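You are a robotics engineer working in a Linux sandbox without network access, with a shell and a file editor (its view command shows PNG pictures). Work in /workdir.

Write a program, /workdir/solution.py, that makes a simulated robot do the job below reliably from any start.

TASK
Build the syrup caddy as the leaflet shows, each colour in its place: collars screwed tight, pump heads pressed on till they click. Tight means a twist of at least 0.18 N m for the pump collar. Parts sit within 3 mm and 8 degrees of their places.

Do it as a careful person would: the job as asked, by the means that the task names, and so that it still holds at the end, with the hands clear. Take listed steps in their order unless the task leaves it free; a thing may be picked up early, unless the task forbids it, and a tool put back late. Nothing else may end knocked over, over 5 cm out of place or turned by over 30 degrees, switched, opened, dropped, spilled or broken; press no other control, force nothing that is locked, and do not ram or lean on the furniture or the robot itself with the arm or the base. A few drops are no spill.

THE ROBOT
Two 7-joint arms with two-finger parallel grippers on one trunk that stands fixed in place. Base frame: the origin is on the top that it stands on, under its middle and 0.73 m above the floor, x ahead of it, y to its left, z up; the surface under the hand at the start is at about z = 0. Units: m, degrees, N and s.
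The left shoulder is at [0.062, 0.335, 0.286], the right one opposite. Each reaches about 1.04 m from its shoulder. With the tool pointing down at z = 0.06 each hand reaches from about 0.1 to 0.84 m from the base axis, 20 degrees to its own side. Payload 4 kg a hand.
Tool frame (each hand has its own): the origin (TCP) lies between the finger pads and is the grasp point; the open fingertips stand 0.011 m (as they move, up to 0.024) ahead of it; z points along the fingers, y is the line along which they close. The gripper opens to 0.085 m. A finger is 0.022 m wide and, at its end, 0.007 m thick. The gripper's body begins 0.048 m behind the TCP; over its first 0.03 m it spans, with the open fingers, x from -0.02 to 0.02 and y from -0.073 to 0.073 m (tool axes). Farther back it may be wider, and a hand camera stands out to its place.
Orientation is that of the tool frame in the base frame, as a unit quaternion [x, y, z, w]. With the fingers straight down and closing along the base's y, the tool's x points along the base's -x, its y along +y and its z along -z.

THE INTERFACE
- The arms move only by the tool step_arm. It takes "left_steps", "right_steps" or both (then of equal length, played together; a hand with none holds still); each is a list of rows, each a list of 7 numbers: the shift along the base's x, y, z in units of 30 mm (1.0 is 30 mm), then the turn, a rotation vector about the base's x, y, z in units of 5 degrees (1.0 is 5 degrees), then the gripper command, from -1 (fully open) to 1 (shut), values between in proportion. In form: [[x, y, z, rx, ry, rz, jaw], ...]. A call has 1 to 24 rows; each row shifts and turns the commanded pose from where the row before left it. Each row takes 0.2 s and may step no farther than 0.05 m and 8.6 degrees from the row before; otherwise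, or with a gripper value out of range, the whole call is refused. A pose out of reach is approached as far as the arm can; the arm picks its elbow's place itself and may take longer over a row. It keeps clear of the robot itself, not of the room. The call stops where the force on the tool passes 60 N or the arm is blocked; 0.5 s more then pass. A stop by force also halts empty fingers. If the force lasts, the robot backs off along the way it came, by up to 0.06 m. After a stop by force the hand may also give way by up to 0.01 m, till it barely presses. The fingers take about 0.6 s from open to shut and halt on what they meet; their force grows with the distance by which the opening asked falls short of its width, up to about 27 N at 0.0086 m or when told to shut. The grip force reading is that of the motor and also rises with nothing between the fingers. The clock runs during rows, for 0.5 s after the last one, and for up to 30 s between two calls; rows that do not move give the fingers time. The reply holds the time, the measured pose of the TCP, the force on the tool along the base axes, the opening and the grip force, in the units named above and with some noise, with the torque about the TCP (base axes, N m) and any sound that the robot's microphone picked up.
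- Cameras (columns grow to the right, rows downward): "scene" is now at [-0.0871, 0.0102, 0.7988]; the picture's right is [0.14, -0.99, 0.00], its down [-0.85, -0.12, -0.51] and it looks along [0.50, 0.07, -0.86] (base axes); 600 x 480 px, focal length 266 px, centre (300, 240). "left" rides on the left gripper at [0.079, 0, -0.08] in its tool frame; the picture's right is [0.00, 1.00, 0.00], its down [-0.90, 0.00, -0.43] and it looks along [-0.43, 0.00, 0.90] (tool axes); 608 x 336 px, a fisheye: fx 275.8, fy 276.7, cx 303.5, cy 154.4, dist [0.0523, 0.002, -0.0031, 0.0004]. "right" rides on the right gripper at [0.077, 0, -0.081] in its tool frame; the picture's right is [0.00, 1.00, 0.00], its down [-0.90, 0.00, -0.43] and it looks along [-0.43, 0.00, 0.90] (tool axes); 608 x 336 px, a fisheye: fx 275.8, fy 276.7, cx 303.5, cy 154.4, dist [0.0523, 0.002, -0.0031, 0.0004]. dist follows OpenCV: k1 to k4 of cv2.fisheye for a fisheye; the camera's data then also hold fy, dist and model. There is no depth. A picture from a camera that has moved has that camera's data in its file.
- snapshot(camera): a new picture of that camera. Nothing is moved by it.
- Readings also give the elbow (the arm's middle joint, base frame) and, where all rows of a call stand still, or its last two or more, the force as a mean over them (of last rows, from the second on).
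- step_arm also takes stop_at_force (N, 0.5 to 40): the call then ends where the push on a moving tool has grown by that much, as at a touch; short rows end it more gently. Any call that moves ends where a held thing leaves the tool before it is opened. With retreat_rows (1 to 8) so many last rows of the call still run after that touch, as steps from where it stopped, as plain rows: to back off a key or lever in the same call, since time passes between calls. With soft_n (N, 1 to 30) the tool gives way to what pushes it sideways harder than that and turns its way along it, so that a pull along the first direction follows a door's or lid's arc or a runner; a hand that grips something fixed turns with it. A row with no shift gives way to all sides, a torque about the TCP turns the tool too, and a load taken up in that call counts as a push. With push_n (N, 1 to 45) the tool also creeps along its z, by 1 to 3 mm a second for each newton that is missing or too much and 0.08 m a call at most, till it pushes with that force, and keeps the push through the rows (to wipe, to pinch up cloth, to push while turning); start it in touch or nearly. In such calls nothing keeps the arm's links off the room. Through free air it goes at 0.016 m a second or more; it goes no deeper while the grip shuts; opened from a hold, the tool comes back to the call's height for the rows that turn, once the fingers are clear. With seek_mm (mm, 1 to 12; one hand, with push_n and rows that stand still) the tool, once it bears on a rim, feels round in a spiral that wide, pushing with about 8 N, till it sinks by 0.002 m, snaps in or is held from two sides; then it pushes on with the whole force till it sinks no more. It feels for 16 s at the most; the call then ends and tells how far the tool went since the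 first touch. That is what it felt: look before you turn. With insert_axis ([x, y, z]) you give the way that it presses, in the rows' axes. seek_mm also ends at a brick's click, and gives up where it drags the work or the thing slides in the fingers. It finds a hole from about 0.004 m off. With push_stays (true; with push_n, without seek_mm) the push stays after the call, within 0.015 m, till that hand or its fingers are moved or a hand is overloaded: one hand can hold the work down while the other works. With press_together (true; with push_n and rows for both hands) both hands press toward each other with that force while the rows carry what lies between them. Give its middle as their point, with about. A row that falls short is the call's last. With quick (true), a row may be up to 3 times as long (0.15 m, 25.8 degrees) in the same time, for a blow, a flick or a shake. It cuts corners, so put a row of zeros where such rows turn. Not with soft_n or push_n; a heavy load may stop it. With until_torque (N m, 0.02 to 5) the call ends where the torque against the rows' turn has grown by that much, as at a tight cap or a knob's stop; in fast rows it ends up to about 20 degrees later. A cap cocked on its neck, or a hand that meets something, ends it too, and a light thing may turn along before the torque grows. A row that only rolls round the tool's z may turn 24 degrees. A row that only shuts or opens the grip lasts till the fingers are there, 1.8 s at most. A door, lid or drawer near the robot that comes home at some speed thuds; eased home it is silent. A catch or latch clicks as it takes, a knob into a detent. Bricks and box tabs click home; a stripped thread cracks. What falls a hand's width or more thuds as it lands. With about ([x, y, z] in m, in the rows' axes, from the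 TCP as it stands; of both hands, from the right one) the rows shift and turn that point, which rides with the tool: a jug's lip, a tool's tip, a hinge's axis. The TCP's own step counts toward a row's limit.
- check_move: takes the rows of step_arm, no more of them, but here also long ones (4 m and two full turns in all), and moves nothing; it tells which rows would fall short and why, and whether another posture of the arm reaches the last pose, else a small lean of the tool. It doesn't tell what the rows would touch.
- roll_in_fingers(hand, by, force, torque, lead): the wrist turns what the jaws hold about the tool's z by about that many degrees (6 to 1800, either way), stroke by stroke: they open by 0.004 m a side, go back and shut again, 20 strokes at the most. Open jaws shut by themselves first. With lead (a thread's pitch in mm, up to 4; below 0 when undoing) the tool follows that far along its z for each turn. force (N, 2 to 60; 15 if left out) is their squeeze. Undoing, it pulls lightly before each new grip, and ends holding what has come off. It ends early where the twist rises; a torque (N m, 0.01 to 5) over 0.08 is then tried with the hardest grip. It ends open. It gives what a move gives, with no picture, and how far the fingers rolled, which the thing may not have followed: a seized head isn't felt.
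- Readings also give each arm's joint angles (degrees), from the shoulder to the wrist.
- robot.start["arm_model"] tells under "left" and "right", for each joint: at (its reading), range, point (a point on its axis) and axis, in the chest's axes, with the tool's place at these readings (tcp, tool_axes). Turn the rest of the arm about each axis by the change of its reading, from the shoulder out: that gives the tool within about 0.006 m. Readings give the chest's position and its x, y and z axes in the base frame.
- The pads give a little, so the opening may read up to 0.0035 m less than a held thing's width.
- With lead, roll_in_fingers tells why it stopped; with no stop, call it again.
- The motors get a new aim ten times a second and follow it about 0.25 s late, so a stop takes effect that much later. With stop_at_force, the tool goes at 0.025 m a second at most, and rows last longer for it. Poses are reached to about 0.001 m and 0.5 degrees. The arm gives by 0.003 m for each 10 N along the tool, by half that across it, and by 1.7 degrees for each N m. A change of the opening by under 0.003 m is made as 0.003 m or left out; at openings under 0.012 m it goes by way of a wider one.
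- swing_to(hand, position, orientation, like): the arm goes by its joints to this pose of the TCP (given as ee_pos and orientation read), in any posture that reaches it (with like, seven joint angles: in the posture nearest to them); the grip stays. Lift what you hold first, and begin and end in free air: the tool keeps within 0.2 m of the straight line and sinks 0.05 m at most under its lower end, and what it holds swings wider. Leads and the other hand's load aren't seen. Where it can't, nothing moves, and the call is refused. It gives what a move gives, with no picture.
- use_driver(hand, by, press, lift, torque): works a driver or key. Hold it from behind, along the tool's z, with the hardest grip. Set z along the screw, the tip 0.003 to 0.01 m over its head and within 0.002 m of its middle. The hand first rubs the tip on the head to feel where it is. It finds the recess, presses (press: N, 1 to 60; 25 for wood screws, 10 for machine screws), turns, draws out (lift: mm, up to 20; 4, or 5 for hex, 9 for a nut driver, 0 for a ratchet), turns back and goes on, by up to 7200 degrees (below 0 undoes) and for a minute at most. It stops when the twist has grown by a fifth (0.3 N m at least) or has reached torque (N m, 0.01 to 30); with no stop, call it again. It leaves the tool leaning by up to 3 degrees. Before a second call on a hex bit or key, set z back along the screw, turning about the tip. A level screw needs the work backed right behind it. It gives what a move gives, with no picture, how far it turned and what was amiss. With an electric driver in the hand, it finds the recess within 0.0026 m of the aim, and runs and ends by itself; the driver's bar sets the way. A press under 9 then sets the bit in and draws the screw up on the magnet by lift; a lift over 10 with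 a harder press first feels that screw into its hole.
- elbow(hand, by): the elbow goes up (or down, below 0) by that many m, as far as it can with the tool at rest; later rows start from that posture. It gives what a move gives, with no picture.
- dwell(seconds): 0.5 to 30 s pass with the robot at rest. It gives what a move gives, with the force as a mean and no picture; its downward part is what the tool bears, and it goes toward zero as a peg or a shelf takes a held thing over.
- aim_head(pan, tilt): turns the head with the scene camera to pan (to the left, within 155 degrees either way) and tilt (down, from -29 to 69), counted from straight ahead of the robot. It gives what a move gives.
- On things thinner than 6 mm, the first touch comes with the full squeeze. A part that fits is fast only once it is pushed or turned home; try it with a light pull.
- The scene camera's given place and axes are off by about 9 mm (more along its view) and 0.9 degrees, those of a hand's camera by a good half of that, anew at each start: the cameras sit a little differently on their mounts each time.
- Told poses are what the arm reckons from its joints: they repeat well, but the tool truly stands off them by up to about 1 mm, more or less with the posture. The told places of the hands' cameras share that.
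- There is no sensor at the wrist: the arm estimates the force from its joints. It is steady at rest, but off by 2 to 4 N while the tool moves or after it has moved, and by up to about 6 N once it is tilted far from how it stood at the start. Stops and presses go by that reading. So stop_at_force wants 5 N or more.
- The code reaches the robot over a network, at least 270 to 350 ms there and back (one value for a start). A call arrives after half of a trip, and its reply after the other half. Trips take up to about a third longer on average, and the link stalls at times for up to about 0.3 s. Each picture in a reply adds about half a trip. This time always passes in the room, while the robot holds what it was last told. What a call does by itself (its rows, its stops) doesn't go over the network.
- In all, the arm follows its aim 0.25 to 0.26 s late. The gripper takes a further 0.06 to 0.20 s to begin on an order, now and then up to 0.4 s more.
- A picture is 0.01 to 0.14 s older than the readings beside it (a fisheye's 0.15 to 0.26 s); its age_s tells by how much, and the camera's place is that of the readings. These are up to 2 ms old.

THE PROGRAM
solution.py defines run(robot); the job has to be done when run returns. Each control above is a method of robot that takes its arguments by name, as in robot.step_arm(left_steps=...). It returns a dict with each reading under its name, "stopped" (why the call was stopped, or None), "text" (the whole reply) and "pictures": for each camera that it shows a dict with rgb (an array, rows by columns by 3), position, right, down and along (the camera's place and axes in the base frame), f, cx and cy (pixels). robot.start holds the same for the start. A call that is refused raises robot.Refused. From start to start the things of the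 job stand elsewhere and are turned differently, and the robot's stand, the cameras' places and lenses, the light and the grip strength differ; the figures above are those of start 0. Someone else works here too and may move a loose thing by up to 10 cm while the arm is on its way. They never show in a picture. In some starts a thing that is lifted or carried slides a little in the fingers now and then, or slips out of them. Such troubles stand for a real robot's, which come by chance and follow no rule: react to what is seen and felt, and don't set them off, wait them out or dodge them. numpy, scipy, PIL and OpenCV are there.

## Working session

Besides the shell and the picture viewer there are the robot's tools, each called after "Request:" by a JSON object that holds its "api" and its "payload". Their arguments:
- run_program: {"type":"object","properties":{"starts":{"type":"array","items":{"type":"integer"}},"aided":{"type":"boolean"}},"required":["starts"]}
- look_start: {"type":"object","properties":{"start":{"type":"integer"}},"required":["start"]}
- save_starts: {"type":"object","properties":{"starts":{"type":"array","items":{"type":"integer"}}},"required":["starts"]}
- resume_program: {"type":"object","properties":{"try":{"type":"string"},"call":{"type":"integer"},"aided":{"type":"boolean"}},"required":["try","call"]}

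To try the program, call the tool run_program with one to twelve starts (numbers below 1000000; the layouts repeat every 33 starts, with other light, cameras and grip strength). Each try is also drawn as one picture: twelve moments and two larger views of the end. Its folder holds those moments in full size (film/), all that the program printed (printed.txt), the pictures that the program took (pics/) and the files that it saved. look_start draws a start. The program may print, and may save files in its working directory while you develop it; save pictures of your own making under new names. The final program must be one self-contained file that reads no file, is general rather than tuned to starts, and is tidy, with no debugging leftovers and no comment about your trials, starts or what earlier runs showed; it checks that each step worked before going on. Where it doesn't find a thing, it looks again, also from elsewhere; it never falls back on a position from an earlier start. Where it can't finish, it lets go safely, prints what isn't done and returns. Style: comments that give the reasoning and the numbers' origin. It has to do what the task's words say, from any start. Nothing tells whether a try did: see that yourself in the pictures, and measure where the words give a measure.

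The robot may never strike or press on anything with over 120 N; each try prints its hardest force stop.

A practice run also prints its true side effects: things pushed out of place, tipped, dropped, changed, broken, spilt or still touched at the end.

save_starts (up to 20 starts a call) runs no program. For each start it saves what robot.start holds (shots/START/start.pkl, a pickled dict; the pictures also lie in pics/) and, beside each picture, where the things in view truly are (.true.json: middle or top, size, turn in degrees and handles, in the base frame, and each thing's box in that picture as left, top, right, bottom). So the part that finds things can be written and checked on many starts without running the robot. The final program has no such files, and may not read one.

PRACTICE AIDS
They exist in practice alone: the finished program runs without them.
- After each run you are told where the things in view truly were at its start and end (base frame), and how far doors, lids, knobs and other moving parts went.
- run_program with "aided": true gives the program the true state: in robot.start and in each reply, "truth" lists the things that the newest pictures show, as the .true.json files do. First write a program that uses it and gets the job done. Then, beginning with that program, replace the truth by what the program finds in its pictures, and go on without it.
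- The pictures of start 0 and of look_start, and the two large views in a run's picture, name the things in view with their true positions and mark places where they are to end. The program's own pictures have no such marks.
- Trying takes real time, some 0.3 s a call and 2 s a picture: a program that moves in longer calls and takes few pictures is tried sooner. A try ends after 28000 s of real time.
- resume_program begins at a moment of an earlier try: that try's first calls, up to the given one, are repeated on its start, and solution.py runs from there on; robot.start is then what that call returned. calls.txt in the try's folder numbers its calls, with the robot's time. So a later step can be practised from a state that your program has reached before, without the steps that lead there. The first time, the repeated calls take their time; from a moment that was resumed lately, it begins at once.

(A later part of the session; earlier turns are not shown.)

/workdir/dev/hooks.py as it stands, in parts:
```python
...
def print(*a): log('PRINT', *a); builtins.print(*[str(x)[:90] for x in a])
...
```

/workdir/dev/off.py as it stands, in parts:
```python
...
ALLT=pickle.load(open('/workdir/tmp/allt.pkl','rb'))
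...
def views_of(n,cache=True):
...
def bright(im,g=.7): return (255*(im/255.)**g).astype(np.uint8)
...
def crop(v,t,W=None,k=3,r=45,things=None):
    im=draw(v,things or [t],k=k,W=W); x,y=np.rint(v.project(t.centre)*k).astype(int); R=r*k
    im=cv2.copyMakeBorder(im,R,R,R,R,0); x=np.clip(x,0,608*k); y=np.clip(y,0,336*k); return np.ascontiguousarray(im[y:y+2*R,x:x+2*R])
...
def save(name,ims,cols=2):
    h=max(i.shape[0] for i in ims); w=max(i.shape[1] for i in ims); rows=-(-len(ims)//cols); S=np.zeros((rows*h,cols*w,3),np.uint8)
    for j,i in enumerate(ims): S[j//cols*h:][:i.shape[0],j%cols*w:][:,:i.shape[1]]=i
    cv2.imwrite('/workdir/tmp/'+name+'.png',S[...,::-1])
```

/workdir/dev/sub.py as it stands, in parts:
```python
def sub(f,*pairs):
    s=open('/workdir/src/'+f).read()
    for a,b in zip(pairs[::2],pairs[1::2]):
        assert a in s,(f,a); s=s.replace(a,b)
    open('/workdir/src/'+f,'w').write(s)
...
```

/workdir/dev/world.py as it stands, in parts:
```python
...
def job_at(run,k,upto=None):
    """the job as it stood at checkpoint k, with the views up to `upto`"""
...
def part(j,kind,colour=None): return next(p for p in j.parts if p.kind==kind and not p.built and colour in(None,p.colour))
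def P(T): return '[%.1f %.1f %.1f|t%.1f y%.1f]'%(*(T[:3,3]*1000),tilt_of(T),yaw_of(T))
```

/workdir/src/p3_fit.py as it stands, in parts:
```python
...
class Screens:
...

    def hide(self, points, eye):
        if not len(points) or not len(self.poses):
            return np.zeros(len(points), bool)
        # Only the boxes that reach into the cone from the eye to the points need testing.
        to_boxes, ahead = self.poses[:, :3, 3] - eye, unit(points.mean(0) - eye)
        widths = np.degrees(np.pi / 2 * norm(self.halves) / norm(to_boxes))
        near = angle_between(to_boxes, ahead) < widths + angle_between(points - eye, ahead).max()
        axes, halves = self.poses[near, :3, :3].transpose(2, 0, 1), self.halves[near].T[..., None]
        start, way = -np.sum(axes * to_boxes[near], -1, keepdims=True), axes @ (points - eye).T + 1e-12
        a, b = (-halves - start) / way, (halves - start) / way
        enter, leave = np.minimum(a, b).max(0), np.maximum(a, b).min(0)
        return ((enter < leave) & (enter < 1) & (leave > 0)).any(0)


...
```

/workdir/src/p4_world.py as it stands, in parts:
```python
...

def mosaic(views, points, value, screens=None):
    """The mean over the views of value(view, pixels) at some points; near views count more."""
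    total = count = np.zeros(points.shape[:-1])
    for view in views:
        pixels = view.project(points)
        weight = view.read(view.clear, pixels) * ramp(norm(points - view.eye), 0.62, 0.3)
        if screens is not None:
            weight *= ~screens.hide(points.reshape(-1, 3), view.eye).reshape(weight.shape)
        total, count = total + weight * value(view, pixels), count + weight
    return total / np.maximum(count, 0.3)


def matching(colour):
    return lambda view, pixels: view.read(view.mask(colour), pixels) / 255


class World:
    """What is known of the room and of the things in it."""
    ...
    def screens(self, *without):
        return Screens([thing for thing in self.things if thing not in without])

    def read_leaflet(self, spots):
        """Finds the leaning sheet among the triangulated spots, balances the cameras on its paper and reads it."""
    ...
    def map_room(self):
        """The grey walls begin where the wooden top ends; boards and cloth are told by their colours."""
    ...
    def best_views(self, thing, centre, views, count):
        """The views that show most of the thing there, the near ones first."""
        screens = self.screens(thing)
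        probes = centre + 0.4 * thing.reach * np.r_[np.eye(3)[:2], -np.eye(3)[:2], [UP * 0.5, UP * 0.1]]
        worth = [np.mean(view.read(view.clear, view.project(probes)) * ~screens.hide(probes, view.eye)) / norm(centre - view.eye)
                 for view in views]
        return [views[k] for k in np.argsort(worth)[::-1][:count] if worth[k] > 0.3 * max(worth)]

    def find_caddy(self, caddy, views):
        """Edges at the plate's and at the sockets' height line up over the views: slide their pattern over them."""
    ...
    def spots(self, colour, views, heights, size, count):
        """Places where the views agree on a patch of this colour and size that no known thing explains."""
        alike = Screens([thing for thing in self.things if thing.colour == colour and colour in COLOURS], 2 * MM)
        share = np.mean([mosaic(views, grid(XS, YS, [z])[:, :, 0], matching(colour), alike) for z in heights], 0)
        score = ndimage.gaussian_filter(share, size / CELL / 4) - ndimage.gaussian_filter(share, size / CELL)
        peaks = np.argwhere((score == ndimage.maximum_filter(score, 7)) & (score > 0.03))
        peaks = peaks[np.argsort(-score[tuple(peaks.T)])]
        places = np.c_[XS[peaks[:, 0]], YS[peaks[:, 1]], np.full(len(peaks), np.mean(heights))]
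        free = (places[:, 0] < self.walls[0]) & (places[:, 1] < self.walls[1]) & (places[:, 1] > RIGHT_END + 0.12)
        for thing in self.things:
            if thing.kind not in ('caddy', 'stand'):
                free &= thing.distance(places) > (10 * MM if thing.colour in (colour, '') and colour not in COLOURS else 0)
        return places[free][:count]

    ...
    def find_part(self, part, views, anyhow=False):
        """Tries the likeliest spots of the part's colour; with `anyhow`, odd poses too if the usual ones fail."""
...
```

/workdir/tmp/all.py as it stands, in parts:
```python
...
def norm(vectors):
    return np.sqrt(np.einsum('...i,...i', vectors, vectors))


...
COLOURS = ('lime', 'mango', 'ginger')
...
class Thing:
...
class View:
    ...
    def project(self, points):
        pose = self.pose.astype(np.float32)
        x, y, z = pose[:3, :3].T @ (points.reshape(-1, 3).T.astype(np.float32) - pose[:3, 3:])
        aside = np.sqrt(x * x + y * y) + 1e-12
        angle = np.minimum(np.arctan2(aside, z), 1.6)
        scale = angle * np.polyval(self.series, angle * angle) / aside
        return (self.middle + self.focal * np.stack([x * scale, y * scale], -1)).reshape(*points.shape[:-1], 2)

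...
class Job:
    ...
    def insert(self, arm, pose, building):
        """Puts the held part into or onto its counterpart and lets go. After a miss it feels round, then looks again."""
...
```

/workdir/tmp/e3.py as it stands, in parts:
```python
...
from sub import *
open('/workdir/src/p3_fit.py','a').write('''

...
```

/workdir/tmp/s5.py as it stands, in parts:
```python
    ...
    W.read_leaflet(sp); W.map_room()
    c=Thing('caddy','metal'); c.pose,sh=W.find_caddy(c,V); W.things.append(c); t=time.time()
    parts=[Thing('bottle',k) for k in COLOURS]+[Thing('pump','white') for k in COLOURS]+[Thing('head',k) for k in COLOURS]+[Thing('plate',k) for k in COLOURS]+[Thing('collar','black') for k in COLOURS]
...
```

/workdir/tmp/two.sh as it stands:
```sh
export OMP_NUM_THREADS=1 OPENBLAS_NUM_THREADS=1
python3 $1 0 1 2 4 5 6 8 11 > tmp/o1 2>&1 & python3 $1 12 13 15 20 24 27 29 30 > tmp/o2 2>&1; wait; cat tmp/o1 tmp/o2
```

View /workdir/tmp/a.png

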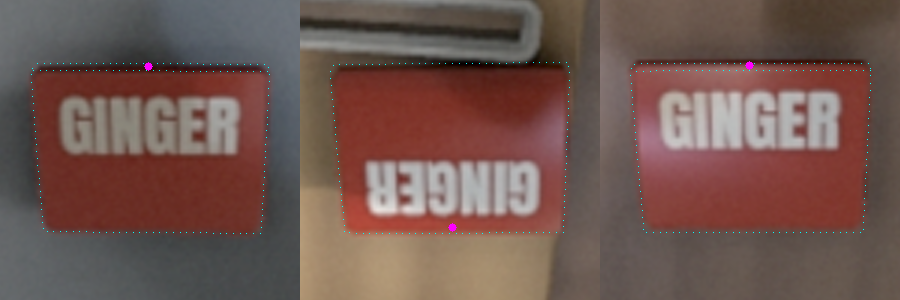

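```bash
cd /workdir; sed -i 's/W.things.append(c); t=time/W.things.append(c); W.caddy=c; t=time/' tmp/s5.py; time sh tmp/two.sh tmp/s5.py
```

```text
0 26.1 
1 28.8 mango plate e[ 69. 740. -25.] dy9 tilt 90/0 sh0.63
2 29.9 
4 26.0 mango plate e[3. 2. 0.] dy8 tilt 0/0 sh0.46
5 20.1 mango plate e[3. 3. 0.] dy20 tilt 0/0 sh0.35
6 21.4 ginger plate e[153. 725.   1.] dy90 tilt 0/0 sh0.77
8 25.8 ginger plate e[ 57. 745. -16.] dy9 tilt 90/0 sh0.50
11 33.6 mango bottle e[-37.  23.   1.] dy0 tilt 88/88 sh0.32 | mango plate e[ 62. 703.  -9.] dy-70 tilt 0/0 sh0.51
bottle med [-0.01  0.01  1.08 -0.01  0.24  0.64] mad [0.49 0.6  0.35 0.06 0.1  0.06] min share [0.32 0.49 0.57 0.58]
pump med [0.16 0.11 0.37 0.   0.14 0.76] mad [0.65 0.63 0.09 0.   0.07 0.04] min share [0.66 0.66 0.66 0.67]
head med [-0.14 -0.27  0.07  0.24  0.11  0.7 ] mad [0.62 0.55 0.34 0.6  0.05 0.02] min share [0.63 0.64 0.65 0.66]
plate med [0.59 0.46 0.01 0.21 0.12 0.61] mad [1.4  1.18 0.12 1.25 0.05 0.06] min share [0.35 0.46 0.5  0.5 ]
collar med [-0.03  0.01 -0.61  0.    0.07  0.63] mad [0.49 0.47 0.18 0.   0.04 0.05] min share [0.48 0.48 0.49 0.5 ]
12 26.9 
13 33.9 mango head e[ 1. -1.  1.] dy1 tilt 13/0 sh0.74 | lime plate e[134. 583.   0.] dy7 tilt 0/0 sh0.62 | mango plate e[-15. 744.  -3.] dy-88 tilt 0/0 sh0.64 | ginger plate e[236. 671.  -9.] dy-11 tilt 0/0 sh0.71
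15 26.5 mango plate e[ 14. 717.   0.] dy63 tilt 0/0 sh0.59
20 22.7 
24 23.1 ginger head e[ 2. -1. -2.] dy-8 tilt 77/0 sh0.54
27 20.7 ginger bottle e[-5.  4.  1.] dy0 tilt 0/0 sh0.58
29 29.1 mango bottle e[-0. -1.  4.] dy0 tilt 21/44 sh0.26
30 25.1 ginger head e[ 4.  9. -0.] dy-51 tilt 0/0 sh0.52 | mango plate e[ 2. -1.  0.] dy9 tilt 0/0 sh0.47 | ginger plate e[-63. 761. -25.] dy-81 tilt 90/0 sh0.60
bottle med [0.99 0.45 1.06 0.   0.16 0.66] mad [1.03 0.87 0.3  0.19 0.1  0.04] min share [0.26 0.57 0.57 0.57]
pump med [ 0.3  -0.27  0.3   0.    0.11  0.76] mad [0.99 0.62 0.2  0.   0.04 0.03] min share [0.69 0.7  0.7  0.72]
head med [ 0.59 -0.55 -0.18  0.61  0.09  0.7 ] mad [1.01 0.52 0.46 0.63 0.06 0.02] min share [0.52 0.54 0.59 0.6 ]
plate med [ 0.84  0.56 -0.09 -0.1   0.12  0.61] mad [1.51 1.09 0.15 1.43 0.05 0.02] min share [0.47 0.49 0.53 0.58]
collar med [ 0.63 -0.21 -0.75  0.    0.08  0.63] mad [0.32 0.37 0.3  0.   0.05 0.03] min share [0.41 0.49 0.54 0.56]
real	4m5.730s
user	7m38.678s
sys	0m18.700s
```

```bash
cd /workdir; grep -n "CK 16\|slipped\|recognise\|> find\|> survey\|> look_at" runs/015_start46/log.txt | awk 'f||/CK 16/{f=1;print}' | cut -c1-200 | head -40
```

```text
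803:1559.3   152 CK 16 call 508
805:1559.3   152 > find (mango plate)
806:1559.3   152 > look_at ([ 0.3341 -0.0436  0.04  ])
812:1573.8   153 = recognise (mango plate) -> 0.274 [355.2 -101.8 0.1|t0.0 y113.2] ERR[ 19.2 -17.8 -21.9] true t164 y-91.0
813:1573.8   153 > look_at ([ 0.3552 -0.1018  0.0181])
817:1591.8   163 = recognise (mango plate) -> 0.3372 [283.6 -505.2 -0.0|t0.0 y161.1] ERR[ -52.4 -421.2  -22. ] true t164 y-91.0
818:1591.8   163 > survey (right)
828:1641.2   166 = recognise (mango plate) -> 0.382 [281.7 -503.8 1.9|t90.0 y0.9] ERR[ -54.  -437.8  -38.1] true t164 y-91.0
829:1641.2   166 > look_at ([ 0.282  -0.5218  0.0019])
834:1661.0   176 = recognise (mango plate) -> 0.3583 [407.9 109.1 2.2|t90.0 y178.7] ERR[ 72.3 211.1 -37.8] true t164 y-91.0
835:1661.0   176 > survey (left)
846:1714.8   178 = recognise (mango plate) -> 0.1445 [405.8 104.0 4.7|t85.4 y179.5] ERR[ 70.  205.9 -33.9] true t164 y-91.0
847:1714.8   178 > look_at ([0.406  0.1219 0.0061])
852:1731.7   188 = recognise (mango plate) -> 0.09301 [404.6 103.3 10.8|t90.0 y179.5] ERR[ 68.8 205.3 -29.2] true t164 y-91.0
853:1731.7   188 > look_at ([0.4048 0.1213 0.0108])
857:1755.1   197 = recognise (mango plate) -> 0.103 [406.9 93.3 14.0|t89.9 y-176.2] ERR[ 69.7 195.2 -26. ] true t164 y-91.0
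863:1755.1   197 > find (mango plate)
864:1755.1   197 > look_at ([0.4057 0.1112 0.014 ])
868:1777.7   199 = recognise (mango plate) -> 0.1505 [407.6 90.6 10.5|t89.9 y-179.4] ERR[ 71.4 192.6 -29.5] true t164 y-91.0
869:1777.7   199 > look_at ([0.4074 0.1086 0.0105])
874:1797.0   210 = recognise (mango plate) -> 0.2934 [275.9 -462.2 36.5|t122.4 y-6.2] ERR[ -62.  -393.3  -13.1] true t164 y-91.0
875:1797.0   210 > survey (left)
885:1843.0   212 = recognise (mango plate) -> 0.3916 [275.6 -462.2 36.5|t122.2 y-6.2] ERR[ -62.2 -393.3  -13.1] true t164 y-91.0
886:1843.0   212 > look_at ([ 0.2738 -0.4773  0.0269])
892:1864.5   223 = recognise (mango plate) -> 0.2448 [271.7 -570.3 26.0|t129.1 y-87.9] ERR[ -78.2 -485.2  -25.4] true t164 y-91.0
893:1864.5   223 > survey (right)
903:1918.0   226 = recognise (mango plate) -> 0.3425 [271.7 -570.4 26.0|t129.2 y-87.8] ERR[ -78.2 -485.3  -25.4] true t164 y-91.0
904:1918.0   226 > look_at ([ 0.2578 -0.5693  0.0146])
909:1938.1   236 = recognise (mango plate) -> 0.3442 [271.6 -570.7 26.2|t128.6 y-88.6] ERR[ -78.4 -485.5  -25. ] true t164 y-91.0
915:1938.1   236 > find (mango plate)
916:1938.1   236 > look_at ([ 0.2576 -0.5695  0.015 ])
920:1966.0   238 = recognise (mango plate) -> 0.2487 [271.5 -569.8 26.2|t129.1 y-89.1] ERR[ -78.5 -484.7  -25.1] true t164 y-91.0
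921:1966.0   238 > look_at ([ 0.2575 -0.5687  0.0149])
926:1990.4   248 = recognise (mango plate) -> 0.2174 [268.5 -570.5 29.0|t141.6 y-93.3] ERR[ -78.6 -485.3  -25.1] true t164 y-91.0
927:1990.4   248 > survey (right)
937:2037.1   250 = recognise (mango plate) -> 0.2476 [268.0 -570.5 29.2|t150.6 y-93.6] ERR[ -76.8 -485.5  -26.5] true t164 y-91.0
938:2037.1   250 > look_at ([ 0.2592 -0.5695  0.0135])
943:2058.1   261 = recognise (mango plate) -> 0.2538 [268.2 -570.8 28.7|t152.4 y-91.0] ERR[ -76.  -485.4  -27.2] true t164 y-91.0
944:2058.1   261 > survey (left)
955:2113.2   264 = recognise (mango plate) -> 0.2579 [268.3 -570.8 28.6|t153.4 y-91.0] ERR[ -75.7 -485.4  -27.5] true t164 y-91.0
```

```bash
cd /workdir; cat > tmp/t1.py <<'E'
import sys; sys.path.insert(0,'/workdir/dev')
from off import *
ims=[]
for n in (6,13):
    V,sp=views_of(n); W=World(); W.views=V
    W.read_leaflet(sp); W.map_room()
    c=Thing('caddy','metal'); c.pose,sh=W.find_caddy(c,V); W.things.append(c); W.caddy=c
    for p in [Thing('bottle',k) for k in COLOURS]+[Thing('head',k) for k in COLOURS]+[Thing('plate',k) for k in COLOURS]:
        if p.kind=='plate': print(p,[(s*1000).round().tolist() for s in W.spots(p.colour,V,(0.012,0.035),0.04,4)],[np.round(np.array(x['centre'])*1000).tolist() for x in ALLT[n] if p.colour in x['name'] and 'plate' in x['name']])
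        p.pose,sh=W.find_part(p,V); W.things.append(p)
        if p.kind=='plate':
            print(n,p,(p.centre*1000).round(),sh)
            for v in W.best_views(p,p.centre,V,2): ims.append(crop(v,p,W,k=3,r=45))
save('a',ims,6)
E
OMP_NUM_THREADS=1 python3 tmp/t1.py; grep -n "def spots" -A14 tmp/src_v2/p4_world.py
```

```text
lime plate [[570.0, 260.0, 24.0], [390.0, -350.0, 24.0], [730.0, 120.0, 24.0], [725.0, -25.0, 24.0]] [[390.0, -334.0, 27.0]]
6 lime plate [ 389. -334.   27.] 0.640497183051595
mango plate [[570.0, -350.0, 24.0], [480.0, -340.0, 24.0], [455.0, 250.0, 24.0], [725.0, 165.0, 24.0]] [[476.0, -334.0, 27.0]]
6 mango plate [ 480. -332.   27.] 0.35786743441930075
ginger plate [[440.0, 380.0, 24.0], [300.0, -345.0, 24.0], [725.0, 55.0, 24.0], [725.0, 205.0, 24.0]] [[304.0, -334.0, 27.0]]
6 ginger plate [457. 391.  28.] 0.7721260741459738
lime plate [[205.0, -360.0, 24.0], [520.0, 205.0, 24.0], [395.0, -385.0, 24.0], [745.0, -20.0, 24.0]] [[395.0, -377.0, 27.0]]
13 lime plate [529. 206.  27.] 0.6221728531474734
mango plate [[455.0, 355.0, 24.0], [490.0, -385.0, 24.0], [290.0, -500.0, 24.0]] [[481.0, -379.0, 27.0]]
13 mango plate [466. 365.  24.] 0.6414514297825474
ginger plate [[530.0, 275.0, 24.0], [310.0, -385.0, 24.0], [395.0, -310.0, 24.0], [730.0, 125.0, 24.0]] [[309.0, -374.0, 27.0]]
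13 ginger plate [545. 297.  18.] 0.7067585188792808
196:    def spots(self, colour, views, heights, size, count):
197-        """Places where the views agree on a patch of this colour and size that no known thing explains."""
198-        key = (colour, heights, *views)
199-        if key not in self.shares:
200-            self.shares[key] = np.mean([mosaic(views, grid(XS, YS, [z])[:, :, 0], matching(colour)) for z in heights], 0)
201-        share = self.shares[key]
202-        score = ndimage.gaussian_filter(share, size / CELL / 4) - ndimage.gaussian_filter(share, size / CELL)
203-        peaks = np.argwhere((score == ndimage.maximum_filter(score, 7)) & (score > 0.03))
204-        peaks = peaks[np.argsort(-score[tuple(peaks.T)])]
205-        places = np.c_[XS[peaks[:, 0]], YS[peaks[:, 1]], np.full(len(peaks), np.mean(heights))]
206-        free = (places[:, 0] < self.walls[0]) & (places[:, 1] < self.walls[1]) & (places[:, 1] > RIGHT_END + 0.12)
207-        for thing in self.things:
208-            if thing.kind not in ('caddy', 'stand'):
209-                free &= thing.distance(places) > (10 * MM if thing.colour in (colour, '') else 0)
210-        return places[free][:count]
```

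View /workdir/tmp/a.png

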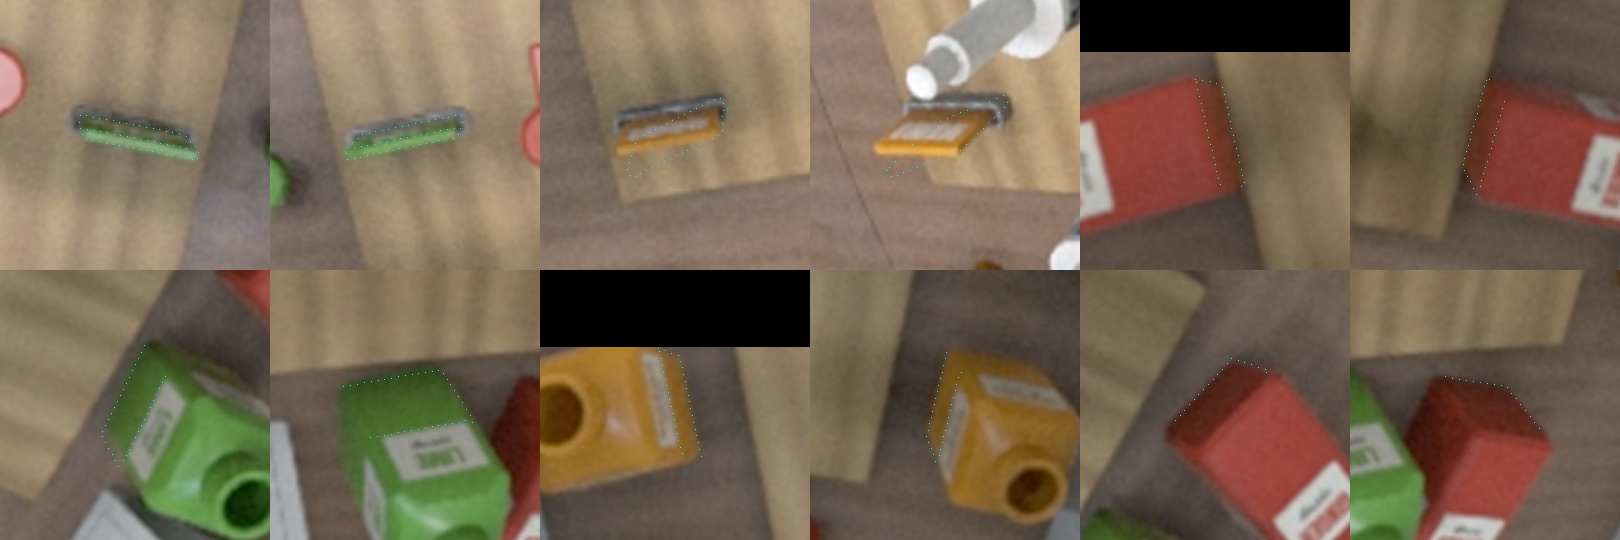

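```bash
cd /workdir; cat dev/sub.py; sed -n 796,818p runs/015_start46/log.txt | cut -c1-220; cat > tmp/t1.py <<'E'
import sys; sys.path.insert(0,'/workdir/dev')
from world import *
j,D=job_at('015_start46',16); n=len(j.world.views); print(n)
ims=[]
for v in D['V'][n:n+6]:
    im=bright(v.rgb).copy(); x,y=np.rint(v.project(np.array([.336,-.084,.04]))).astype(int); cv2.circle(im,(x,y),40,(0,255,255),1); cv2.putText(im,str(v.number),(4,16),0,.6,(255,255,0),2); ims.append(im)
save('a',ims,3)
E
OMP_NUM_THREADS=1 python3 tmp/t1.py
```

```text
def sub(f,*pairs):
    s=open('/workdir/src/'+f).read()
    for a,b in zip(pairs[::2],pairs[1::2]):
        assert a in s,(f,a); s=s.replace(a,b)
    open('/workdir/src/'+f,'w').write(s)
def between(f,a,b,new):
    s=open('/workdir/src/'+f).read(); i=s.index(a); j=s.index(b,i+1) if b else len(s)
    open('/workdir/src/'+f,'w').write(s[:i]+new+s[j:])
1549.7   152 = to_go_on (right) -> (build [334.2 -43.6 12.2|t0.5 y-89.2]) 
1549.7   152 > insert (right [334.2 -43.6 12.2|t0.5 y-89.2] True)
1556.5   152    507 swing_to r {} [327.8 -43.3 239.7|t155.8 y-179.4] F [1.3, -0.2, 0.2] w 0.0459 q [58, 8, -6, 116, 31, 48, 97] 
1559.3   152    508 step_arm r {'right_steps': 24, 'stop_at_force': 12} [328.0 -43.2 189.4|t156.2 y-179.2] F [0.9, -0.7, -0.3] w 0.0011 q [62, 13, -1, 122, 35, 39, 91] stopped in row 9 (right hand): the held thing left t
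1559.3   152 ! insert (right [334.2 -43.6 12.2|t0.5 y-89.2] True) the mango plate slipped out of the fingers
1559.3   152 ! build_in (mango plate) the mango plate slipped out of the fingers
1559.3   152 PRINT Trying again: the mango plate slipped out of the fingers.
1559.3   152 CK 16 call 508
1559.3   152 > build_in (mango plate)
1559.3   152 > find (mango plate)
1559.3   152 > look_at ([ 0.3341 -0.0436  0.04  ])
1560.6   152    509 step_arm r {'right_steps': 2} [327.7 -43.7 239.0|t156.2 y-179.2] F [2.6, -0.3, -1.5] w 0.0 q [60, 8, -3, 117, 30, 47, 99] 
1562.6   152    510 swing_to r {} [226.1 -82.9 237.8|t149.9 y-159.7] F [1.6, -1.4, -0.7] w 0.0 q [80, -7, -3, 136, 40, 44, 89] 
1566.8   152    512 swing_to r {} [277.2 55.8 237.8|t150.0 y119.8] F [1.6, -1.7, 0.7] w 0.0 q [75, 36, 0, 76, 20, 90, 41] 
1570.7   152    514 swing_to r {} [354.4 26.3 238.5|t170.6 y45.2] F [-1.3, 0.3, -1.5] w 0.0 q [50, 31, 1, 79, -2, 80, -3] 
1573.8   152    515 swing_to r {} [422.4 -117.5 238.2|t149.9 y-40.2] F [0.4, 1.4, -1.3] w 0.0 q [13, 30, 0, 86, -24, 83, -46] 
1573.8   153 = recognise (mango plate) -> 0.274 [355.2 -101.8 0.1|t0.0 y113.2] ERR[ 19.2 -17.8 -21.9] true t164 y-91.0
1573.8   153 > look_at ([ 0.3552 -0.1018  0.0181])
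1580.3   153    517 swing_to r {} [364.0 -50.0 224.9|t164.9 y80.3] F [0.6, 0.4, -0.1] w 0.0 q [46, 28, -3, 88, 9, 78, 28] 
1586.6   153    519 swing_to r {} [334.2 -223.9 225.1|t149.7 y-100.1] F [0.5, 1.7, -1.8] w 0.0 q [-4, 3, 8, 130, -38, 55, -64] 
1591.8   153    521 swing_to r {} [296.0 -150.9 225.3|t160.1 y39.8] F [0.7, 0.2, -0.4] w 0.0 q [33, -8, -2, 135, -4, 34, 8] 
1591.8   163 = recognise (mango plate) -> 0.3372 [283.6 -505.2 -0.0|t0.0 y161.1] ERR[ -52.4 -421.2  -22. ] true t164 y-91.0
1591.8   163 > survey (right)
128
```

View /workdir/tmp/a.png

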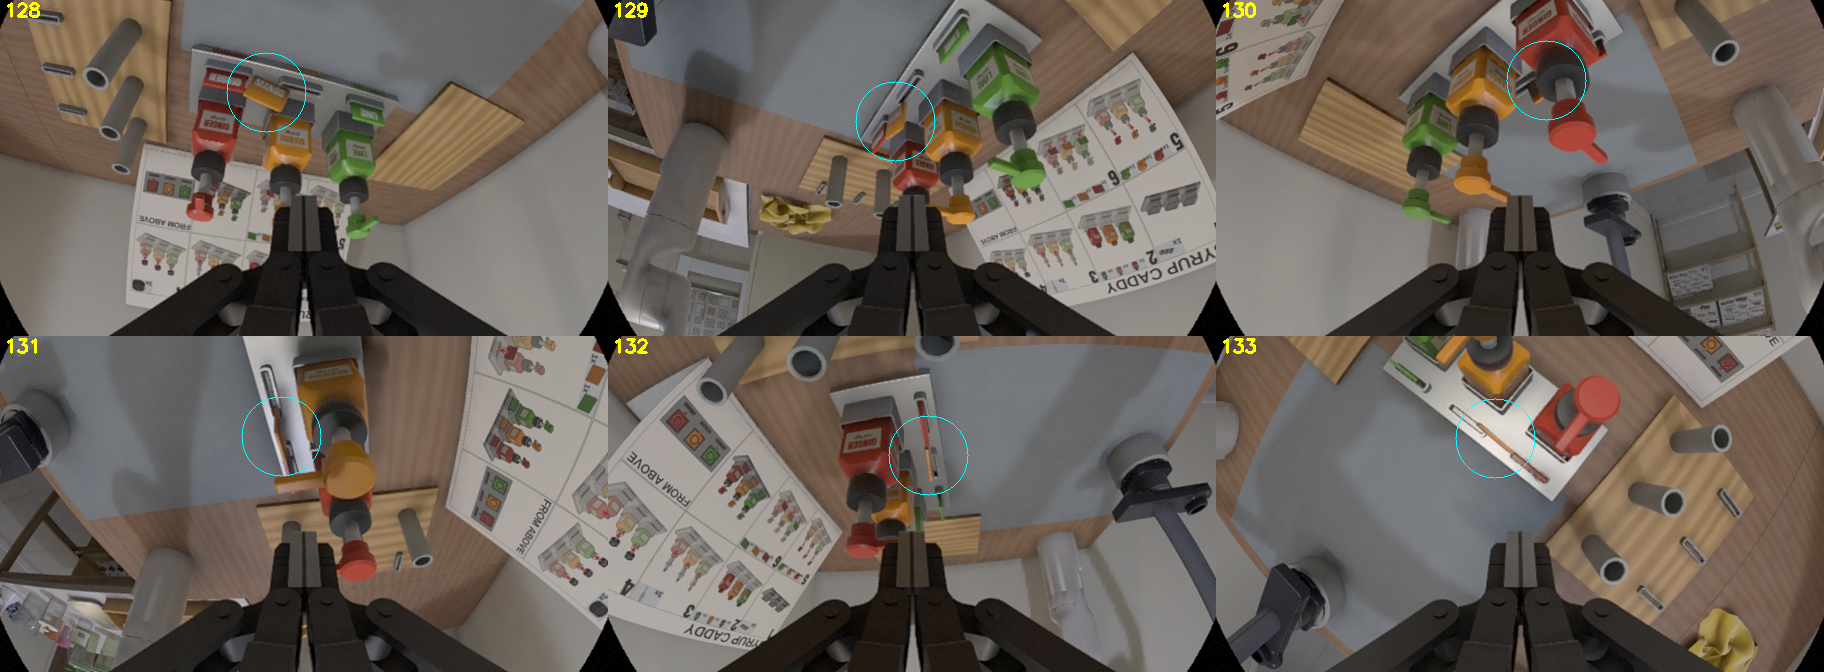

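```bash
cd /workdir; cat > tmp/e.py <<'E'
import sys; sys.path.insert(0,'/workdir/dev')
from sub import *
sub('p3_fit.py','''    def hide(self, points, eye):
        if not''','''    def hide(self, points, eye, behind=False):
        """Whether a box lies between the eye and each point; with `behind`, anywhere on that line of sight."""
        if not''',
'(enter < leave) & (enter < 1) & (leave > 0)','(enter < leave) & ((enter < 1) | behind) & (leave > 0)')
sub('p4_world.py','def mosaic(views, points, value, screens=None):','def mosaic(views, points, value, screens=None, behind=False):',
'weight *= ~screens.hide(points.reshape(-1, 3), view.eye).reshape','weight *= ~screens.hide(points.reshape(-1, 3), view.eye, behind).reshape',
'matching(colour), alike) for z','matching(colour), alike, True) for z')
E
python3 tmp/e.py; cat > tmp/t1.py <<'E'
import sys; sys.path.insert(0,'/workdir/dev')
from world import *
ims=[]
for upto in (131,134,143):
    j,D=job_at('015_start46',16,upto); W=j.world; p=part(j,'plate','mango'); W.things.remove(p); V=W.views[128:]
    sp=W.spots('mango',V,(0.012,0.035),0.04,4); print(upto,(sp*1000).round().tolist())
    for s in sp[:2]:
        for m in (W.fit_at,W.fit_anyhow):
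            t=time.time(); pose,sh=m(p,s,V)
            if pose is None: print('none'); continue
            p.pose=pose; print('  ',m.__name__,(p.centre*1000).round(),P(pose),round(sh,2),round(time.time()-t,1))
            if s is not None and norm(p.centre-(.336,-.084,.04))<.03:
                for v in W.best_views(p,p.centre,V,3): ims.append(crop(v,p,W,k=3,r=40))
save('a',ims,6)
E
OMP_NUM_THREADS=1 python3 tmp/t1.py
```

```text
131 [[350.0, -95.0, 24.0], [245.0, 205.0, 24.0], [685.0, 280.0, 24.0], [250.0, 135.0, 24.0]]
   fit_at [ 356. -102.   19.] [356.5 -105.5 36.8|t167.6 y-65.6] 0.32 0.2
   fit_anyhow [337. -84.  47.] [330.3 -87.5 63.1|t155.1 y84.7] 0.57 3.3
   fit_at [249. 220.  26.] [257.7 221.6 10.1|t27.9 y91.5] 0.49 0.2
   fit_anyhow [239. 197.  46.] [231.1 198.4 61.7|t152.5 y88.9] 0.43 3.5
134 [[350.0, -95.0, 24.0], [685.0, 280.0, 24.0], [290.0, -500.0, 24.0], [670.0, 240.0, 24.0]]
   fit_at [361. -80.  18.] [360.5 -80.4 -0.1|t0.0 y87.7] 0.26 0.4
   fit_anyhow [330. -86.  54.] [337.2 -81.8 38.0|t26.7 y-89.5] 0.33 4.5
none
none
143 [[290.0, -495.0, 24.0], [345.0, -95.0, 24.0], [485.0, 130.0, 24.0], [240.0, -530.0, 24.0]]
   fit_at [ 282. -522.    2.] [281.7 -503.8 1.9|t90.0 y0.9] 0.38 0.4
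   fit_anyhow [ 283. -499.    8.] [280.2 -487.3 21.1|t136.2 y4.3] 0.52 3.7
   fit_at [361. -80.  18.] [361.0 -80.3 -0.1|t0.0 y84.4] 0.17 0.5
   fit_anyhow [335. -83.  42.] [334.4 -87.7 59.9|t164.8 y90.4] 0.38 2.7
```

View /workdir/tmp/a.png

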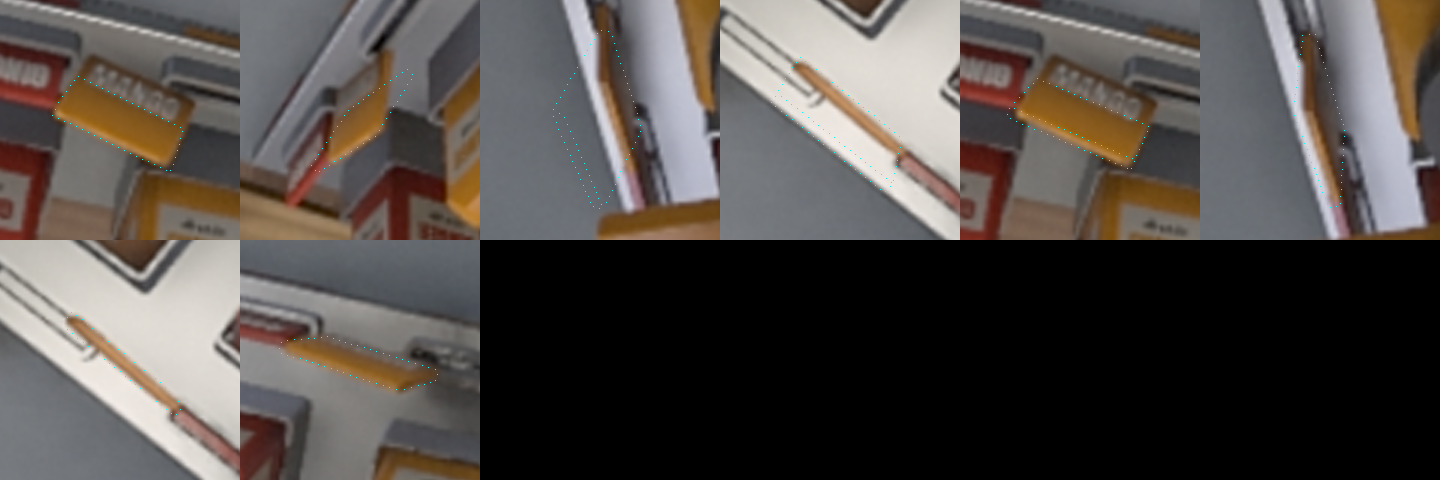

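```bash
cd /workdir; for f in runs/01[2-6]*/log.txt; do grep -B1 -h "slipped out" $f | grep -m3 "step_arm\|swing_to\|roll_in" | sed "s|^|$(basename $(dirname $f)) |" | cut -c1-130 ; grep -h "PRINT.*slipped" $f | cut -c1-100; done
```

```text
014_start0  281.1    47    109 step_arm l {'left_steps': 9} [426.6 -143.3 274.8|t179.7 y-69.2] F [-0.1, -0.9, -0.2] w 0.0 q [51, 4
 281.1    47 PRINT Trying again: the white pump slipped out of the fingers.
015_start30  290.4    55    109 step_arm l {'left_steps': 9} [258.2 -248.4 259.5|t179.7 y-176.6] F [-2.9, 0.9, -0.3] w 0.0 q [70, 
015_start30  478.3    78    188 swing_to r {} [332.8 135.8 229.9|t179.7 y97.5] F [-1.9, -0.9, -1.2] w 0.0 q [58, 35, -2, 72, 1, 73
 290.4    55 PRINT Trying again: the white pump slipped out of the fingers.
 478.3    78 PRINT Trying again: the black collar slipped out of the fingers.
015_start43  374.5    71    120 swing_to r {} [264.1 101.3 240.2|t150.5 y-15.3] F [-1.5, 0.7, -0.3] w 0.0 q [51, 38, 2, 72, -24, 8
 374.5    71 PRINT Trying again: the ginger bottle slipped out of the fingers.
015_start46 1559.3   152    508 step_arm r {'right_steps': 24, 'stop_at_force': 12} [328.0 -43.2 189.4|t156.2 y-179.2] F [0.9, -0.
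1559.3   152 PRINT Trying again: the mango plate slipped out of the fingers.
016_start22 1149.9   100    359 step_arm l {'left_steps': 10} [180.8 -172.1 111.4|t179.8 y11.3] F [0.1, -0.7, -1.5] w 0.0 q [76, 3
016_start22 1802.1   139    604 step_arm r {'right_steps': 24, 'stop_at_force': 12} [387.2 -336.3 223.9|t179.9 y-89.7] F [1.2, -1.
016_start22 1835.8   141    619 step_arm r {'right_steps': 10} [360.6 -348.0 223.5|t179.7 y4.5] F [2.5, -0.1, -2.6] w 0.0109 q [-2
1149.9   100 PRINT Trying again: the mango head slipped out of the fingers.
1802.1   139 PRINT Trying again: the ginger plate slipped out of the fingers.
1835.8   141 PRINT Trying again: the ginger plate slipped out of the fingers.
016_start32 1052.7    98    330 swing_to l {} [242.6 -157.6 231.3|t179.5 y-119.3] F [1.3, 1.0, -0.9] w 0.0 q [68, 32, -1, 77, 0, 7
1052.7    98 PRINT Trying again: the mango head slipped out of the fingers.
016_start42 1591.8   132    546 step_arm r {'right_steps': 3, 'stop_at_force': 12} [328.0 116.7 98.8|t155.0 y178.0] F [0.1, 0.6, 0
1591.8   132 PRINT Trying again: the lime plate slipped out of the fingers.
```

```bash
cd /workdir; sed -n 20,133p src/p0_geometry.py; sed -n 1,90p src/p2_view.py
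```

```text
class Trouble(Exception):
    """A step didn't work; the caller looks again and tries anew."""


class NoWay(Trouble):
    """No grasp gets a part to its place as things stand."""


# ---------------------------------------------------------------------------------------- geometry

def shift(x=0.0, y=0.0, z=0.0):
    pose = np.eye(4)
    pose[:3, 3] = x, y, z
    return pose


def turn(axis, degrees):
    """The pose that turns about 'x', 'y', 'z' or a unit vector."""
    axis = np.eye(3)['xyz'.index(axis)] if isinstance(axis, str) else np.asarray(axis)
    pose = np.eye(4)
    pose[:3, :3] = Rotation.from_rotvec(axis * np.radians(degrees)).as_matrix()
    return pose


def inverse(pose):
    return np.linalg.inv(pose)


def carry(pose, points):
    """Points given in the pose's frame, in the outer frame. Many poses give many sets of points."""
    return points @ np.swapaxes(pose[..., :3, :3], -1, -2) + (pose[:3, 3] if pose.ndim == 2 else pose[:, None, :3, 3])


def moved(pose, by):
    """The pose (or poses) shifted along the outer frame's axes."""
    pose = pose.copy()
    pose[..., :3, 3] += by
    return pose


def norm(vectors):
    return np.sqrt(np.einsum('...i,...i', vectors, vectors))


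def unit(vectors):
    return vectors / np.maximum(norm(vectors), 1e-12)[..., None]


def cross(a, b):
    """As np.cross, but several times quicker on small arrays."""
    return a[..., [1, 2, 0]] * b[..., [2, 0, 1]] - a[..., [2, 0, 1]] * b[..., [1, 2, 0]]


def angle_between(a, b):
    return np.degrees(np.arccos(np.clip(np.sum(unit(a) * unit(b), -1), -1, 1)))


def tilt_of(pose):
    return angle_between(pose[..., :3, 2], UP)


def yaw_of(pose):
    return np.degrees(np.arctan2(pose[1, 0], pose[0, 0]))


def upright(pose):
    return shift(*pose[:3, 3]) @ turn('z', yaw_of(pose))


def grid(*axes):
    return np.stack(np.meshgrid(*axes, indexing='ij'), -1)


def tool_pose(x, y, z, yaw=0.0, pitch=0.0):
    """Fingers down. At yaw 0 the camera is on the robot's side; pitch swings the fingertips away from it."""
    return shift(x, y, z) @ turn('z', yaw) @ turn('y', 180 - pitch)


class Prism:
    """An upright prism with rounded corners: a box, a cylinder or anything between. Given in mm.

    `top` is the (width, depth, corner radius) of the upper face where it differs from the lower one.
    """

    def __init__(self, z0, z1, width, depth=None, radius=None, x=0.0, y=0.0, top=None):
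        section = (width, width, width / 2) if depth is None else (width, depth, radius or 0.0)
        rings = [self._ring(*face, z) for face, z in ((section, z0), (top or section, z1))]
        self.corners = (np.concatenate(rings) + (x, y, 0)) * MM
        width, depth, radius = np.mean([section, top or section], 0)
        self.middle = np.array([x, y, (z0 + z1) / 2]) * MM
        self.half = np.array([width, depth, z1 - z0]) / 2 * MM
        self.radius = radius * MM

    @staticmethod
    def _ring(width, depth, radius, z):
        steps = 1 if radius == 0 else 4 if radius < 9 else 8
        angles = (np.arange(4 * steps) + 0.5) * np.pi / 2 / steps
        spokes = np.c_[np.cos(angles), np.sin(angles)]
        ring = np.sign(spokes) * (width / 2 - radius, depth / 2 - radius) + radius * spokes
        return np.c_[ring, np.full(len(ring), z)]

    def distance(self, points):
        """Signed distance of points in the prism's own frame; below zero inside."""
        beyond = np.abs(points - self.middle) - self.half
        a, b, up = beyond[..., 0] + self.radius, beyond[..., 1] + self.radius, beyond[..., 2]
        side = np.hypot(np.maximum(a, 0), np.maximum(b, 0)) + np.minimum(np.maximum(a, b), 0) - self.radius
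        return np.hypot(np.maximum(side, 0), np.maximum(up, 0)) + np.minimum(np.maximum(side, up), 0)


def apart(a, b):
    """The distance and the angle between two poses."""
    return norm(a[:3, 3] - b[:3, 3]), np.degrees(Rotation.from_matrix(a[:3, :3].T @ b[:3, :3]).magnitude())


# ---------------------------------------------------------------------------------------- pictures

class View:
    """One picture of a hand's fisheye camera."""

    def __init__(self, number, picture, camera, tool, opening):
        self.number, self.camera, self.tool, self.opening = number, camera, tool, opening
        self.rgb = picture['rgb']
        self.focal = np.array([picture['f'], picture['fy']], np.float32)
        self.middle = np.array([picture['cx'], picture['cy']], np.float32)
        self.series = np.r_[picture['dist'][::-1], 1.0].astype(np.float32)
        self.told = shift(*picture['position'])
        self.told[:3, :3] = Rotation.from_matrix(np.c_[picture['right'], picture['down'], picture['along']]).as_matrix()
        self._clear, self._masks = None, {}

    @property
    def pose(self):
        return self.told @ self.camera.mount

    @property
    def eye(self):
        return self.pose[:3, 3]

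    def project(self, points):
        pose = self.pose.astype(np.float32)
        x, y, z = pose[:3, :3].T @ (points.reshape(-1, 3).T.astype(np.float32) - pose[:3, 3:])
        aside = np.sqrt(x * x + y * y) + 1e-12
        angle = np.minimum(np.arctan2(aside, z), 1.6)
        scale = angle * np.polyval(self.series, angle * angle) / aside
        return (self.middle + self.focal * np.stack([x * scale, y * scale], -1)).reshape(*points.shape[:-1], 2)

    def rays(self, pixels):
        """Unit rays in the camera's own axes."""
        flat = (pixels - self.middle) / self.focal
        angle = bent = norm(flat) + 1e-12
        for _ in range(8):
            angle = bent / np.polyval(self.series, angle ** 2)
        return np.c_[flat * (np.sin(angle) / bent)[:, None], np.cos(angle)]

    @property
    def clear(self):
        """The pixels that show the room: inside the lens's circle and not behind the own fingers."""
        if self._clear is None:
            rows, columns = self.rgb.shape[:2]
            self._clear = np.zeros((rows, columns), np.uint8)
            cv2.circle(self._clear, (columns // 2, rows // 2), 316, 1, -1)
            balls = hand_balls(self.opening)
            balls = balls[balls[:, 2] > -0.09]
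            centres = carry(self.tool, balls[:, :3])
            sizes = 1.15 * self.focal[0] * (balls[:, 3] + MM) / norm(centres - self.eye)
            for pixel, size in zip(self.project(centres), sizes):
                cv2.circle(self._clear, tuple(np.rint(pixel).astype(int).tolist()), int(size + 1), 0, -1)
            self._clear[[0, 1, -2, -1]] = self._clear[:, [0, 1, -2, -1]] = 0
        return self._clear

    def cover(self, thing):
        """Takes a held thing's pixels out of those that show the room."""
        for prism in thing.shape:
            rim = cv2.convexHull(np.rint(self.project(carry(thing.pose, prism.corners))).astype(np.int32))
            cv2.fillConvexPoly(self.clear, rim, 0)
            cv2.polylines(self.clear, [rim], True, 0, 3)

    def mask(self, colour):
        """How well each pixel matches a colour, in 255ths. Labels and highlights on the syrup colours are filled in."""
        if colour not in self._masks:
            mask = (255 * likeness(colour, self.rgb / self.camera.white)).astype(np.uint8)
            if colour in COLOURS:
                rims, _ = cv2.findContours((mask > 127).astype(np.uint8), cv2.RETR_EXTERNAL, cv2.CHAIN_APPROX_SIMPLE)
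                cv2.drawContours(mask, rims, -1, 255, -1)
            self._masks[colour] = mask
        return self._masks[colour]

    def read(self, image, pixels):
        """The nearest pixels of an image of this view; those outside it read its border."""
        x, y = np.rint(pixels[..., 0]).astype(int), np.rint(pixels[..., 1]).astype(int)
        return image[y.clip(0, image.shape[0] - 1), x.clip(0, image.shape[1] - 1)]

    def colours(self, pixels):
        """Interpolated colours at rows of pixels, scaled so that white paper is 1."""
        return cv2.remap(self.rgb, pixels.astype(np.float32), None, cv2.INTER_LINEAR) / self.camera.white


@dataclass
class Camera:
    mount: np.ndarray = field(default_factory=shift)    # its true pose in the frame of the told one
    white: np.ndarray = field(default_factory=lambda: np.full(3, 150, np.float32))
```

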